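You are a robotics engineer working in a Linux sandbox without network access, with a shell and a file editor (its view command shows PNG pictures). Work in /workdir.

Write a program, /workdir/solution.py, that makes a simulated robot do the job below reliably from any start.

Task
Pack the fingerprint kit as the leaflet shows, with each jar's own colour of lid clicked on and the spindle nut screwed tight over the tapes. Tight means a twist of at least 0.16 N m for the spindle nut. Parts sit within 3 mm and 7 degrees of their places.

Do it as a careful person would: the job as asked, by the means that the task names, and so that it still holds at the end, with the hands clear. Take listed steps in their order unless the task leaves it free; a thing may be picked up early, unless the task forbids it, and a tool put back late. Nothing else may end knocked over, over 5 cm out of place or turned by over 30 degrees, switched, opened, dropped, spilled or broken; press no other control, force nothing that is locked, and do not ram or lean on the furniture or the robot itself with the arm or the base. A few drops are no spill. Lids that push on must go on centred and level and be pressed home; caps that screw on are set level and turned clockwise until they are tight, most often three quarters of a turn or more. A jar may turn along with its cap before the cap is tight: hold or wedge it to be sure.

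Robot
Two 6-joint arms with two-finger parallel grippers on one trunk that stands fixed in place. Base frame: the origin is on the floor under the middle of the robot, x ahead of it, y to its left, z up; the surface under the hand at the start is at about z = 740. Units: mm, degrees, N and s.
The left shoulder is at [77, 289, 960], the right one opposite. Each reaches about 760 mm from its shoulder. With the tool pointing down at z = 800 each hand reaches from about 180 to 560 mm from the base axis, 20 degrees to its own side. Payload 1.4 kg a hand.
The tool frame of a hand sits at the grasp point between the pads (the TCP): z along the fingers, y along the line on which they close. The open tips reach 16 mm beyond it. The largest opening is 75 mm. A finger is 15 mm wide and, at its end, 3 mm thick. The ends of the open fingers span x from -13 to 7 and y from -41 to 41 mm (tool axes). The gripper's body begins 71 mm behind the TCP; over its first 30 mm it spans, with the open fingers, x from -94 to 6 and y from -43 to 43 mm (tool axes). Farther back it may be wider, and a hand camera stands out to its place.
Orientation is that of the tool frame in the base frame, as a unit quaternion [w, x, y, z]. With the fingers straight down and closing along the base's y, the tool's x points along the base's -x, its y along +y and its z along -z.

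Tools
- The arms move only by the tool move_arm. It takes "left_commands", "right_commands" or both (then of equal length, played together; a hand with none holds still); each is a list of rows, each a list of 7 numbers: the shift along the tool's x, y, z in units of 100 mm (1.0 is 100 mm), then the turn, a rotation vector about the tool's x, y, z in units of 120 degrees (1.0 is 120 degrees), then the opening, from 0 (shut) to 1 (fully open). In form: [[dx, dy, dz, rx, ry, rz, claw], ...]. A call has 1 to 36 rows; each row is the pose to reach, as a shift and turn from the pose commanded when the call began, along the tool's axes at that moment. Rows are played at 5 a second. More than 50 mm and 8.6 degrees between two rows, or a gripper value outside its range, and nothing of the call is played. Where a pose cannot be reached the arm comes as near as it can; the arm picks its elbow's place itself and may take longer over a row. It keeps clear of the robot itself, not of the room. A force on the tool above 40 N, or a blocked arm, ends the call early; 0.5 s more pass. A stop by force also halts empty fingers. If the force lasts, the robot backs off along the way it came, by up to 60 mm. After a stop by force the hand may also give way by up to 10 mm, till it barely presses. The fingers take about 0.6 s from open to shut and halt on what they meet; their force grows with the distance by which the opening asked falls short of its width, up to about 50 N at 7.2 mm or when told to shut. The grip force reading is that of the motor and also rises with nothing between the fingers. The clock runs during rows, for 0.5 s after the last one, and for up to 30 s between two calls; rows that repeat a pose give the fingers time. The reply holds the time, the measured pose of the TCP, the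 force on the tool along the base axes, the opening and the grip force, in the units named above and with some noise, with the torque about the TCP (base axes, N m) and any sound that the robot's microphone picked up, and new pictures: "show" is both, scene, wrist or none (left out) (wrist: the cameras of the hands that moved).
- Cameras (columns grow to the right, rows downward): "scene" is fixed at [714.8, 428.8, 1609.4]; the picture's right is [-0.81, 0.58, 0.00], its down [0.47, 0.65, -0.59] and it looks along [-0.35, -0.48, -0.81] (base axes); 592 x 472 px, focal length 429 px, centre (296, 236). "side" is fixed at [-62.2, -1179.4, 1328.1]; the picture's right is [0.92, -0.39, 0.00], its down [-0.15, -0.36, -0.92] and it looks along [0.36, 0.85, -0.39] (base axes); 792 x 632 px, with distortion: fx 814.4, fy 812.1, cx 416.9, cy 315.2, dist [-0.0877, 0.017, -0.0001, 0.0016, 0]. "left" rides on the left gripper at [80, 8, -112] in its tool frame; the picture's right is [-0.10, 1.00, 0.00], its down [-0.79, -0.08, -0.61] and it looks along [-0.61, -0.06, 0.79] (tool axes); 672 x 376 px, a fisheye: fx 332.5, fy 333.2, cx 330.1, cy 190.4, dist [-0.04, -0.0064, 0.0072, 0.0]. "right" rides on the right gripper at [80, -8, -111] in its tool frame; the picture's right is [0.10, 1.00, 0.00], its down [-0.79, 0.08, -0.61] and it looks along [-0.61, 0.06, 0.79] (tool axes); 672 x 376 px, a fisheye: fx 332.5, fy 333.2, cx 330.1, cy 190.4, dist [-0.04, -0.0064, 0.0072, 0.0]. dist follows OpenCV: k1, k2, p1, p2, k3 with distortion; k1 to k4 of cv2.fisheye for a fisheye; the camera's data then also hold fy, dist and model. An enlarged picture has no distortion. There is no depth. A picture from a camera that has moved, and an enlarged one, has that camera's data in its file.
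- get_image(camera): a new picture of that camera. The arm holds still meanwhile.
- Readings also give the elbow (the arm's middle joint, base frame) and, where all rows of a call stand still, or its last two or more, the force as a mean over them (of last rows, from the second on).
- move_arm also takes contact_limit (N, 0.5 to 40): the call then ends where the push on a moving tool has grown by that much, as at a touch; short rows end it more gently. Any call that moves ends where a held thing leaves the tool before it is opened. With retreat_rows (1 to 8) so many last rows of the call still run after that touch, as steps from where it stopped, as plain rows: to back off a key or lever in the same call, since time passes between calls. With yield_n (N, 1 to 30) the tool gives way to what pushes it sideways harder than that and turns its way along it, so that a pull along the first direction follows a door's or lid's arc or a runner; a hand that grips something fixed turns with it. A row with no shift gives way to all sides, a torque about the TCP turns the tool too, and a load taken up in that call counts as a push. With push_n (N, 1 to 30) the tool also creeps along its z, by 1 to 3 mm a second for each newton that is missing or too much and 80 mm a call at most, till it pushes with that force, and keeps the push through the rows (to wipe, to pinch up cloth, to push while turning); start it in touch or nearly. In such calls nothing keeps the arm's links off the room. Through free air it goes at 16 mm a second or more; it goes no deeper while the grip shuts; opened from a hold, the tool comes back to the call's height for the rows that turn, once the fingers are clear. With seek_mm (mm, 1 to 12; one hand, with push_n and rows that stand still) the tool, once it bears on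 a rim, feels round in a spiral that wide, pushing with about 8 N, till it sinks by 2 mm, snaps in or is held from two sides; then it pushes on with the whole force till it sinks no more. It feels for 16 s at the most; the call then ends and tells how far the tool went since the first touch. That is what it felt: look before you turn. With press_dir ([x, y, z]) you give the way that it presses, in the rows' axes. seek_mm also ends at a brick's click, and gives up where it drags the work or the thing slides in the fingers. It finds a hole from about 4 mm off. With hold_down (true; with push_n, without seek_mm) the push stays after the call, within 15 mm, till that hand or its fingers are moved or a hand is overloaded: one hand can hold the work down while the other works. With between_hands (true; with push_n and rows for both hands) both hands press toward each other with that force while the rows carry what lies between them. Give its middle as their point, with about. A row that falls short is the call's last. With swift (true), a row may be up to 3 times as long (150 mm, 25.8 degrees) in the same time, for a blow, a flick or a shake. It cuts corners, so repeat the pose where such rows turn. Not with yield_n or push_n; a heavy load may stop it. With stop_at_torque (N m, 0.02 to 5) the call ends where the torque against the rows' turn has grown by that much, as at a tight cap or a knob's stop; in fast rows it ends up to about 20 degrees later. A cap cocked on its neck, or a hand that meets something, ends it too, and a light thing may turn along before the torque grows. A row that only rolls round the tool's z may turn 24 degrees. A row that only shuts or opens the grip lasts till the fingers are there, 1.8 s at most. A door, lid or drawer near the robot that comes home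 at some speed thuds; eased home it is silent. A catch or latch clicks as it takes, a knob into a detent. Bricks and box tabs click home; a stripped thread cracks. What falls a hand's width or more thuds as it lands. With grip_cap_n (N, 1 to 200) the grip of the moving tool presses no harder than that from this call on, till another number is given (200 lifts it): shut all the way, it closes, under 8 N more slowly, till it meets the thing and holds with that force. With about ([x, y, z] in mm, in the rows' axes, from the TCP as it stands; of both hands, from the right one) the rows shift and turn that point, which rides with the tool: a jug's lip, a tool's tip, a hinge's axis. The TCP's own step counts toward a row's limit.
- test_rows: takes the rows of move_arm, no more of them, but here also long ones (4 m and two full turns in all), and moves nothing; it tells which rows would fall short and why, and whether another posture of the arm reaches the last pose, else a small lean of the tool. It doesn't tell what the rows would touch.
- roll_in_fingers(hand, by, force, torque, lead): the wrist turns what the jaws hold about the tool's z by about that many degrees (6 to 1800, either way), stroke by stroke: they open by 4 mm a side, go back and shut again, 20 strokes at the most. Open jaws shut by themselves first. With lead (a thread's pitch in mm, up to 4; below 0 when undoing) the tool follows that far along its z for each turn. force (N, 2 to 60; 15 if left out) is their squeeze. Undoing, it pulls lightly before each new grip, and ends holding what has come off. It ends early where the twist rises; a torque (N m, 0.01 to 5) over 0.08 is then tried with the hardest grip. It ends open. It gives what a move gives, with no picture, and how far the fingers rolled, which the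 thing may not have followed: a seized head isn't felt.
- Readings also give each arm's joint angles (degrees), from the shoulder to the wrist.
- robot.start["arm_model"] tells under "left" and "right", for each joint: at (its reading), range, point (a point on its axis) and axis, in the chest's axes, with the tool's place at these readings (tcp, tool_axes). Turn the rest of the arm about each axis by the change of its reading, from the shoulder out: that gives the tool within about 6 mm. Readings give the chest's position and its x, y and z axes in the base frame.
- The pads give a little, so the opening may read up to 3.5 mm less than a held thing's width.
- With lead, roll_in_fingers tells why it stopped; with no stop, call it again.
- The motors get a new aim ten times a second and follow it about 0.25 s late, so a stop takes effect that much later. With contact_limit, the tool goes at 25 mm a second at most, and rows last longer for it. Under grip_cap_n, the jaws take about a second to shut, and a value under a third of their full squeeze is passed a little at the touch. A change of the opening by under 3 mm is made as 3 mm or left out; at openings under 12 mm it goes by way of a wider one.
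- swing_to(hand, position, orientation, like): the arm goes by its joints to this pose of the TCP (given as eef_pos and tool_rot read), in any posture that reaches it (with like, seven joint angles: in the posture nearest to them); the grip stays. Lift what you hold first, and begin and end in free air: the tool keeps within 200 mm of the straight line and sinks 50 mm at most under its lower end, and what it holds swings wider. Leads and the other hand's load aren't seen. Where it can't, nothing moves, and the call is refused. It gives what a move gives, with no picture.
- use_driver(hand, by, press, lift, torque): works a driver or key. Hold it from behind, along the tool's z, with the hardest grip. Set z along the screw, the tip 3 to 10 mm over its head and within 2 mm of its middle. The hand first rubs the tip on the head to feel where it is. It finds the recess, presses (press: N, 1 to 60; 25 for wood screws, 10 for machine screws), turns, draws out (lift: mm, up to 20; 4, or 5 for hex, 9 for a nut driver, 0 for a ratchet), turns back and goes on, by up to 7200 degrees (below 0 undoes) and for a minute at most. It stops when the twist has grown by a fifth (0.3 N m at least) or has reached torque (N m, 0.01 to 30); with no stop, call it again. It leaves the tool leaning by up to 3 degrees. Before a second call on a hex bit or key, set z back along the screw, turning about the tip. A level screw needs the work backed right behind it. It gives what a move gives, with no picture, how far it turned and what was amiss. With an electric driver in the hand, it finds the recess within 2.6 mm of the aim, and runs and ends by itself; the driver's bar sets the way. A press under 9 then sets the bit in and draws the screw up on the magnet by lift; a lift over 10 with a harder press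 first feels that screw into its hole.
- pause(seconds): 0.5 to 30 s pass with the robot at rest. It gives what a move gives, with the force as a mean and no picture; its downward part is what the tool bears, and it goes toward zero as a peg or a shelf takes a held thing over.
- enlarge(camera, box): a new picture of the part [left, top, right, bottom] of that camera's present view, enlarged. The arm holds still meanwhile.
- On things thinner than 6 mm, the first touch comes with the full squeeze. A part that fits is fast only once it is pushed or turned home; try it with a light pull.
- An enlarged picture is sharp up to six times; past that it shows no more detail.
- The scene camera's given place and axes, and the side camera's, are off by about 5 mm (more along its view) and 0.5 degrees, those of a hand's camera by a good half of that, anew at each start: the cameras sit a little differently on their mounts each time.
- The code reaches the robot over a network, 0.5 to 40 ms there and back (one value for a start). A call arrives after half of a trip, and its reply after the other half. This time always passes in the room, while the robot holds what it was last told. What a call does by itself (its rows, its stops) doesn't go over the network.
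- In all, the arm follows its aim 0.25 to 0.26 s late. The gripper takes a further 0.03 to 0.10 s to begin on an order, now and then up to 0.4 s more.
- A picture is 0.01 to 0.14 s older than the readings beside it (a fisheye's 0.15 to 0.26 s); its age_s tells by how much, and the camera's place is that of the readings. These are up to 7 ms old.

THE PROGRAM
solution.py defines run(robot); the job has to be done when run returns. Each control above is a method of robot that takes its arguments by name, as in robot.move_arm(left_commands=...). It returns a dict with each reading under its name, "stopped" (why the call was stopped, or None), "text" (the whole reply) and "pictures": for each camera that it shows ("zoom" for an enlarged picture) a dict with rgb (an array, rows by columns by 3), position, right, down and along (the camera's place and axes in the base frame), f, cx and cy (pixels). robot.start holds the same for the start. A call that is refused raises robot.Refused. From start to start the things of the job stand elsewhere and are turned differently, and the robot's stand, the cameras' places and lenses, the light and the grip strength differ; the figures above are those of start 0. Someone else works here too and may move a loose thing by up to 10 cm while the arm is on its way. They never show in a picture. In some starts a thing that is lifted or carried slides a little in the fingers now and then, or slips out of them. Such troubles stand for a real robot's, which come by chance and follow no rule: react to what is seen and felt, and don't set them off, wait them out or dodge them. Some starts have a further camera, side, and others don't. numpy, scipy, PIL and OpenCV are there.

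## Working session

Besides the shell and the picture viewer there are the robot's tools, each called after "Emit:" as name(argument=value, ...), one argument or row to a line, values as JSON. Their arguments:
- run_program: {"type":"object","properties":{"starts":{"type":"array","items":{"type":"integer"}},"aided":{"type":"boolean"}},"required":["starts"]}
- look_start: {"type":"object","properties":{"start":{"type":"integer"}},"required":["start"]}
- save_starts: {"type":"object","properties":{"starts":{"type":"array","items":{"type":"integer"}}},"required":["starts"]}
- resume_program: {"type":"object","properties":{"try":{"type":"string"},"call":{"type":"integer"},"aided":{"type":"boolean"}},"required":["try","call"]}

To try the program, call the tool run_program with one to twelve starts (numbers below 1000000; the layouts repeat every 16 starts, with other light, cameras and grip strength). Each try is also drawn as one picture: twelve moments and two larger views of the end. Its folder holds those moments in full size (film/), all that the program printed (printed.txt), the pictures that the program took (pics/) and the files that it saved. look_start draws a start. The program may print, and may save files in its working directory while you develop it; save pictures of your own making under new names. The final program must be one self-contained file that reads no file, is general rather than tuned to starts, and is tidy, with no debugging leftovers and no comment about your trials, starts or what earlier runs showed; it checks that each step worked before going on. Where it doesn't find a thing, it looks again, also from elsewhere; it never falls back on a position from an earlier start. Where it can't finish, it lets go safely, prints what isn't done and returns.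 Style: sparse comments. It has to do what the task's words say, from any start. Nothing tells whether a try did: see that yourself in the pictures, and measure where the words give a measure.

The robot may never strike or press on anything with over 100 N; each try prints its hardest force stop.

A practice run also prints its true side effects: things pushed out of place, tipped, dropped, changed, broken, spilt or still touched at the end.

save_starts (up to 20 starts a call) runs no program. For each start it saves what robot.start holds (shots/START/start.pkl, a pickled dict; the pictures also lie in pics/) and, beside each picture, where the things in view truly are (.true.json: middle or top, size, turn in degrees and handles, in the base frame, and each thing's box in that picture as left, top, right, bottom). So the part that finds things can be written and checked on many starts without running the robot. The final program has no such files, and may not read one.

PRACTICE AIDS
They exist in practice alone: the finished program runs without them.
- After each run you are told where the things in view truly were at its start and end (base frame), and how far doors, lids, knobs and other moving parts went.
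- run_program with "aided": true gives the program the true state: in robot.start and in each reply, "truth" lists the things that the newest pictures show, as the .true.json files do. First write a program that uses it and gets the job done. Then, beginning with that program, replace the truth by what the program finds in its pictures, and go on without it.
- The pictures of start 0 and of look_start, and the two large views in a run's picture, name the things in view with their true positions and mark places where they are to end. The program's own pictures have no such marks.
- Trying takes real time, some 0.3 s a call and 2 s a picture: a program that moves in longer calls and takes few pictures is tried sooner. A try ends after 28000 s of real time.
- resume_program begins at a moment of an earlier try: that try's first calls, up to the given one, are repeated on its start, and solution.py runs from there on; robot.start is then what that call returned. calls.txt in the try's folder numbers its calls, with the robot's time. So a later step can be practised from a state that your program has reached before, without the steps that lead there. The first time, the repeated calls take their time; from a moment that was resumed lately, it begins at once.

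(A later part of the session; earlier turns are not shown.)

```bash
cd /workdir && ls && wc -l src/*.py
```

```text
base.py
bench.py
cal1.pkl
cal2.py
cal3.py
calls.py
cam.py
det0.pkl
det8.pkl
drift.py
ed.py
ent.py
exp.py
exp_a.py
exp_cal.py
exp_nut.py
exp_nut2.py
exp_nut3.py
exp_nut4.py
exp_res.py
exp_servo.py
fingerG.npy
fitprof.py
inhand.py
ins.sh
lay.py
lg.sh
log.txt
mk.sh
mm.py
mont.py
mz.py
off.py
offl.py
old
pics
pt.sh
rim.py
runs
sh.py
shots
slips.py
solution.py
src
st.py
start0
surv.py
t.py
t10.py
t11.py
t12.py
t13.py
t14.py
t15.py
t16.py
t17.py
t18.py
t19.py
t2.py
t20.py
t21.py
t22.py
t23.py
t24.py
t25.py
t26.py
t27.py
t28.py
t29.py
t3.py
t30.py
t31.py
t32.py
t33.py
t34.py
t35.py
t36.py
t37.py
t38.py
t39.py
t4.py
t40.py
t41.py
t42.py
t43.py
t44.py
t45.py
t46.py
t47.py
t48.py
t49.py
t5.py
t50.py
t51.py
t6.py
t7.py
t8.py
t9.py
v
  209 src/a_geom.py
  171 src/b_shapes.py
  175 src/c1_track.py
  101 src/c2_detect.py
  241 src/d_arm.py
  247 src/e_world.py
  149 src/f_survey.py
  169 src/g_plan.py
  362 src/h_job.py
 1824 total
```

```bash
cd /workdir && cat src/h_job.py
```

```text
from g_plan import *
#MAIN


# ---------------------------------------------------------------- the job

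CREEP = np.array([0.18, 0.07, 0.18, 0.05, 0.3, 0.05])
SLIDES = [(4 + abs(way) / 8, np.r_[way * Z, 0, 0, 0], [0.6, 0.2, 1.5, 0.2, 1, 0.2]) for way in (0, -4, -8, -12, -16, -20, 4, 8, 12)]
SWIVELS = [(4 + abs(angle) / 8, np.r_[0, 0, 0, angle * Y], [1.2, 0.2, 1.2, 0.3, 2 + abs(angle) / 15, 0.3])
           for size in (4, 9, 15, 22, 30, 40) for angle in (size, -size)]
SLIPS = SLIDES[:6] + [(6, 0, 10 * CREEP)] + [(cost + 3, *doubt) for cost, *doubt in SWIVELS]
KNOCKS = [(cost - 2, *doubt) for cost, *doubt in SLIDES] + [(4, 0, 10 * CREEP)] + SWIVELS
GRIPPED = [1, 0.4, 0.7, 0.7, 0.7, 0.7]
SEATED = [0.6, 0.6, 0.4, 0.7, 0.7, 1.0]
STUCK = [(7, np.r_[height * Z, 0, 0, 0], [1.2, 1.2, 2, 2.5, 2.5, 1.5]) for height in (6, 11, 16, 22)]
LEANS = [(4, np.r_[0, 0, 0, turn], [1, 1, 0.3, 2, 2, 0]) for turn in 6 * circle(6)]
PECKS = np.vstack([np.zeros((2, 3)), 1.6 * circle(5)])
TIGHT = 0.24


def centred(T, part):
    """A part's pose in the tool's frame, once the fingers have squared it up between them."""
    up = unit(T[:3, 2] * [1, 0, 1])
    side = unit(T[:3, 1] - up * (up @ T[:3, 1])) if part.is_round else max(Y, -Y, np.cross(up, Y), np.cross(Y, up), key=lambda v: v @ T[:3, 1])
    return pose(T[:3, 3] * [1, 0, 1], np.c_[np.cross(side, up), side, up])


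class Packer(Planner):
    unsure = True  # whether the table has to be looked over before the next step
    way, setbacks = None, 0  # the plan for the part in hand, and how often it was tried

    def reach_for(self, part, plan):
        """Brings the open fingers around a part, looking twice on the way down."""
        arm = plan.arm
        target = lambda height: raised(part.pose @ plan.grasp, height)
        for other in self.arms:
            if other is not arm:
                self.park(other)
        lift = hover_height(part, plan.grip)
        self.travel(arm, target(lift), min(OPEN, plan.grip.width + SPARE))
        for height, tolerance in ((lift - 20, np.inf), (0, 1.5)):
            doubts = [(4, 0, [5, 5, 0, 0, 0, 0 if part.is_round else 5])] + LEANS * part.is_slim
            if not self.confirm(part, doubts, arm) and not part.done:
                part.deny('it is not where it was seen')
            arm.lower(target(height), PAD, tolerance)

    def grips(self, plan, force):
        plan.arm.squeeze(force)
        log('  gripped', plan.arm.width)  #DBG
        return abs(plan.arm.width - plan.grip.width) < 5

    def take(self, part, plan):
        arm, before = plan.arm, (self.belief.mean.copy(), self.belief.cov.copy())
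        try:
            self.reach_for(part, plan)
            log('  off', to_twist(inverse(part.pose @ plan.grasp) @ arm.pose))  #DBG
            if not self.grips(plan, part.kind.squeeze):
                part.deny('the fingers did not close on it')
        except Failure:
            self.belief.mean, self.belief.cov = before  # the looks may have fitted the wrong edges
            raise
        part.origin = part.pose
        part.put(arm.pose @ centred(inverse(arm.pose) @ part.pose, part), GRIPPED, arm)
        arm.load = part
        arm.rise(30)
        self.check_load(arm)
        log('  in hand', to_twist(plan.grasp @ part.local(self.belief.mean)), arm.width)  #DBG

    def check_load(self, arm, knocked=False):
        """Measures how the part sits in the fingers."""
        part = arm.load
        if arm.width < 6:
            raise Failure('it has slipped out of the fingers')
        self.belief.loosen(part.block, CREEP)
        doubts = [(2, -self.belief.mean[part.block], GRIPPED), *(KNOCKS if knocked else SLIPS)]
        return self.examine(part, doubts, arm, thorough=knocked)

    def holds_well(self, plan):
        part = plan.arm.load
        slid = -(plan.grasp @ part.local(self.belief.mean))[2, 3]
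        return slid < 0.6 * (2 * part.middle[2] - plan.grip.tips)

    def holding(self, arm, T):
        """The tool pose that puts the held part at this pose."""
        return T @ inverse(arm.load.local(self.belief.mean))

    def foot(self, arm):
        return arm.load.local(self.belief.mean)[:3, 3]

    def seat(self, part):
        return self.caddy.pose @ part.seat

    def offset(self, part):
        return (inverse(self.seat(part)) @ part.pose)[:3, 3]

    def bring(self, arm, seat, entry):
        """Carries the held part to over a seat; returns the tool's pose by the part's height over that seat."""
        part = arm.load
        turns = spin(Z, np.arange(0, 360, 6.0 if part.is_round else 180))
        for spare in (1, 4, 8):
            costs = self.rate(arm, self.holding(arm, raised(seat() @ turns, spare)), arm.width + SPARE, entry + 25, self.obstacles(arm, part))
            if np.isfinite(costs.min()):
                break
        else:
            raise Failure('its place is out of reach')
        turn = turns[costs.argmin()]
        target = lambda height: self.holding(arm, raised(seat() @ turn, height))
        log('  bring', spare, costs.min(), heading_of(target(0)), arm.solve(target(0)))  #DBG
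        self.travel(arm, target(entry + 26 + 12 * (part.kind.shape is TAPE)))
        return target

    def release(self, plan, rest, parent=None):
        """Lets go of the held part where it comes to rest, turned as it is."""
        arm, part = plan.arm, plan.arm.load
        rest = rest @ spin(Z, yaw_of(inverse(rest) @ part.pose))
        arm.open(arm.width + SPARE)
        arm.load = None
        part.put(rest, SEATED, parent)
        arm.rise(hover_height(part, plan.grip))

    def set_down(self, plan):
        arm, part = plan.arm, plan.arm.load
        entry = DEPTH if plan.site[2, 3] > TABLE + 3 else 0
        target = self.bring(arm, lambda: plan.site, entry)
        for height in (entry + 10, -1):
            self.check_load(arm)
            arm.slide(target(height), self.foot(arm), step=6)
        self.release(plan, pose([*part.pose[:2, 3], plan.site[2, 3]], plan.site[:3, :3]))
        part.stand(part.pose, 1.5)
        if not self.confirm(part, [(4, 0, [4, 4, 0, 0, 0, 0])], arm):
            part.deny('it did not stay where it was put')

    def check_decks(self, fits):
        if any(fit.amiss for fit in fits) and not any(fit.size >= 20 and fit.share > 0.58 for fit in fits):
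            raise Failure('the caddy is not where it was seen')

    def align(self, arm, knocked):
        """Looks at the held part over the caddy, with the fixed cameras too where the hand's own leaves doubt."""
        part = arm.load
        fits, decks = self.check_load(arm, knocked)
        if not fits[0].good: log('  NOT SEEN in hand')  #DBG
        spread = np.diag(self.belief.predict(lambda x: inverse(self.caddy.locate(x)) @ part.locate(x))[1])
        log('  align', self.offset(part), lean_of(part.pose), '+-', np.sqrt(spread), 'force', arm.force, 'cams', len(fits))  #DBG
        if len(self.truth): log('  truth', [(t['name'], t['centre'], t['tilt']) for t in self.truth if 'caddy' in t['name'] or norm(np.array(t['centre'])[:2] - part.pose[:2, 3]) < 15], 'believed', locus(part.pose, part.shape.spheres[:, 2].max() / 2 * Z), self.caddy.pose[:3, 3])  #DBG
        if len(fits) == 1 and (spread[:2].sum() > 0.25 or not decks[0].good):
            decks += self.examine(part, [])[1]
            log('  watched', self.offset(part), lean_of(part.pose))  #DBG
        self.check_decks(decks)

    def sinks(self, arm):
        """Lets the held part creep into its seat; returns whether it went in. A push on the bottom would swivel it in the fingers."""
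        part, entry = arm.load, arm.load.kind.entry
        floor, rows = entry - 4 if part.kind in (LIDS, NUTS) else 4.5, 7
        for force, ceiling in ((4, entry - 2), (4, entry - 4), (4, entry - 4), (7, 10)):
            before = self.offset(part)[2]
            arm.creep(rows, force)
            log('  crept', rows, before, self.offset(part), 'force', arm.force[2])  #DBG
            if part.kind is NUTS and self.offset(part)[2] > floor:
                arm.creep(4, 8, seek_mm=4)
                log('  sought', self.offset(part))  #DBG
            *aside, height = self.offset(part)
            if height > ceiling or norm(aside) > (4 if height > entry - 8 else 8) or arm.width < 6:
                return False
            if height < floor:
                break
            rows = int((height - floor + 1) / np.clip((before - height) / rows, 1.4, 3.2)) + 1
        return True

    def enter(self, arm, target):
        """Lowers the held part into its seat, trying all around where it lands on the rim."""
        entry = arm.load.kind.entry
        for peck, aside in enumerate(pose(self.setbacks * PECKS)):
            for height, tolerance, knocked in ((entry + 13, np.inf, peck > 0), (entry + 3, 1.2, False)):
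                self.align(arm, knocked)
                arm.lower(aside @ target(height), self.foot(arm), tolerance)
            inside = self.sinks(arm)
            arm.sync()
            if inside or 'snap' in arm.heard:
                return
            log('  RIM')  #DBG
            arm.slide(target(entry + 24))
        raise Failure('it does not go in')

    def press(self, arm):
        lid, rest = arm.load, arm.aim
        for force in (14, 22, 29, 35):
            if 'snap' not in arm.heard:
                arm.bear(-force * Z, point=self.foot(arm), rows=3, hold=2)
                log('  press', force, self.offset(lid), lean_of(lid.pose), arm.force, arm.torque)  #DBG
        arm.send(np.linspace(arm.aim, rest, 4)[1:], hold=2)
        if 'snap' not in arm.heard:
            self.check_load(arm, knocked=True)
            if self.offset(lid)[2] > 1.2:
                raise Failure('it did not click')

    def start_thread(self, arm, target):
        seat = self.seat(arm.load)
        poses = seat @ spin(-Z, np.arange(0, 91, 5.0)) @ inverse(seat) @ target(self.offset(arm.load)[2] - 1)
        usable = np.isfinite(self.rate(arm, poses, arm.width + SPARE, 30, self.obstacles(arm, arm.load))).cumprod().sum()
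        log('  first stroke', 5 * usable - 5)  #DBG
        if usable > 1:
            arm.twist(poses[:usable], TIGHT)

    def insert(self, plan):
        arm, part = plan.arm, plan.arm.load
        target, arm.heard = self.bring(arm, lambda: self.seat(part), part.kind.entry), ''
        try:
            self.enter(arm, target)
            if part.kind is LIDS:
                self.press(arm)
            elif part.kind is NUTS:
                self.start_thread(arm, target)
        except (Failure, self.robot.Refused):
            if not (part.kind is LIDS and 'snap' in arm.heard):
                raise
        self.release(plan, raised(self.seat(part), self.offset(part)[2] * (part.kind is NUTS)), self.caddy)
        part.done = True
        if part.kind is NUTS:
            self.belief.loosen(part.block, [0, 0, 1.5, 0, 0, 0])
        if part.kind is not LIDS:
            self.inspect(part, arm)

    def inspect(self, part, arm=None):
        """Makes sure that a packed part sits in its place."""
        part.done = False
        if not self.confirm(part, STUCK * bool(arm) + LEANS * part.is_slim, arm):
            part.deny('it did not stay in its place')
        T = inverse(self.seat(part)) @ part.pose
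        *aside, height = locus(T, part.middle) - part.middle
        log('  seated', part.name, np.r_[aside, height], lean_of(T), 'caddy', self.caddy.pose[:3, 3])  #DBG
        if norm(aside) > 2.7 or height > (12 if part.kind is NUTS else 3.5) or lean_of(T) > 6:
            raise Failure('it does not sit right')
        part.done = True

    def tighten(self, nut):
        """Turns the nut clockwise, stroke by stroke, till it is down and its torque stops the hand twice."""
        plan, sweep = self.plan_strokes(nut)
        arm, stops = plan.arm, 0
        self.reach_for(nut, plan)
        if norm(self.offset(nut)[:2]) > 4 or lean_of(nut.pose) > 8:
            nut.done = False
            raise Failure('it has come off its thread')
        grasp = spin(Z, yaw_of(inverse(self.seat(nut)) @ nut.pose)) @ plan.grasp
        tool = lambda angles: raised(self.seat(nut), self.offset(nut)[2] - 0.5) @ spin(-Z, angles) @ grasp
        for _ in range(int(3000 / sweep) + 4):
            low = self.offset(nut)[2] < 1
            if not self.grips(plan, 50 if low else 20):
                raise Failure('the fingers did not close on it')
            stopped = arm.twist(tool(np.linspace(0, sweep, int(sweep / (2.5 if low else 7)) + 2)[1:]), TIGHT)
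            log('  stroke', self.offset(nut), 'head', heading_of(arm.pose), 'T', arm.torque, 'w', arm.width, arm.heard)  #DBG
            stops = stops + 1 if stopped else 0
            arm.open(plan.grip.width + SPARE)
            if stops >= (2 if low else 4):
                break
            turned = sweep / 2 + wrap(heading_of(tool(sweep / 2)) - heading_of(arm.pose))
            arm.follow(arm.solve(tool(np.linspace(turned, 0, 12)[1:])), hold=1)
            self.belief.loosen(nut.block, [0, 0, 0.4, 0, 0, 0])
            self.check_decks(self.examine(nut, [(4, 0, [2, 2, 3, 3, 3, 0])], arm)[1])
        arm.rise(hover_height(nut, plan.grip))
        if not (low and stops >= 2):
            raise Failure('it does not screw down tight')
        return True

    @property
    def carrier(self):
        return next((arm for arm in self.arms if arm.load), None)

    def withdraw(self, arm):
        arm.sync()
        if arm.load:
            arm.squeeze(arm.load.kind.squeeze)
            if arm.width < 6:
                arm.load.lose()
                arm.load = None
        if arm.pose[2, 3] < 925:
            if not arm.load:
                arm.open(max(arm.opening, arm.width + SPARE))
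            arm.rise(60)

    def take_stock(self):
        for arm in self.arms:
            self.withdraw(arm)
        if self.carrier:
            self.check_caddy(self.fixed_shots() + [(self.carrier, self.snap(self.carrier))])
        else:
            self.survey()
        self.unsure = False

    def attempt(self, step, part, tries):
        """Repeats a step till it says that it is done, and takes stock after each failure."""
        for arm in self.arms:
            arm.snags.clear()
        for _ in range(tries):
            try:
                if self.unsure:
                    self.take_stock()
                self.venture = None
                if step(part):
                    return True
            except (Failure, ValueError, self.robot.Refused) as failure:
                log('FAILURE', part.name, failure, __import__('traceback').format_exc() if isinstance(failure, ValueError) else '')  #DBG
                self.dump()  #DBG
                print(f'{part.name}: {failure}')
                self.unsure = True
                if self.venture:
                    self.venture[0].snags.append(self.venture[1])
        return False

    def put_back(self, part):
        """Sets the held part down where it came from or elsewhere; at the last, without trusting what was seen of it in the hand."""
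        if self.carrier:
            self.setbacks += 1
            if self.setbacks > 5:
                part.put(self.carrier.pose @ inverse(self.way.grasp), CREEP, self.carrier)
            sites = [part.origin, *self.free_sites(part)]
            self.set_down(self.way._replace(site=sites[max(self.setbacks - 3, 0) % 3 % len(sites)]))
        return True

    def pack(self, part):
        """Moves a part to its seat or to a site on the way; after two failures, or if it hangs by its edge, it is put back."""
        if not part.known:
            raise Failure('it is not to be seen')
        if not (part.done or self.carrier):
            self.way, self.setbacks = self.plan(part), 0
            self.take(part, self.way)
        if self.carrier and self.setbacks < 2 and self.holds_well(self.way):
            self.setbacks += 1
            (self.insert if self.way.site is None else self.set_down)(self.way)
        self.put_back(part)
        return part.done and (part.kind is not NUTS or self.tighten(part))

    def recheck(self, part):
        if part.done:
            for arm in self.arms:
                self.park(arm)
            self.inspect(part)
        return part.done or self.pack(part)

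    def work(self):
        """Packs all parts in order, then checks those that stand loose once more; returns what is left undone."""
        undone, parts = [], list(self.parts.values())
        loose = [part for part in parts if part.kind not in (JARS, LIDS, TAPES, NUTS)]
        for step, part in [(self.pack, part) for part in parts] + [(self.recheck, part) for part in loose]:
            log('=====', part.name, time.process_time()); self.dump() if self.caddy.known else 0  #DBG
            if part.name not in undone and (self.carrier or part.support in undone or not self.attempt(step, part, 9)):
                undone.append(part.name)
                if self.carrier:
                    self.attempt(self.put_back, self.carrier.load, 4)
        return undone


def run(robot):
    packer = Packer(robot)
    undone = packer.work()
    for arm in packer.arms:
        try:
            packer.withdraw(arm)
            if not arm.load:
                packer.park(arm)
        except (Failure, ValueError, robot.Refused) as failure:
            print(f'{arm.name} hand: {failure}')
    print('Not done: ' + ', '.join(undone) if undone else 'The kit is packed.')
```

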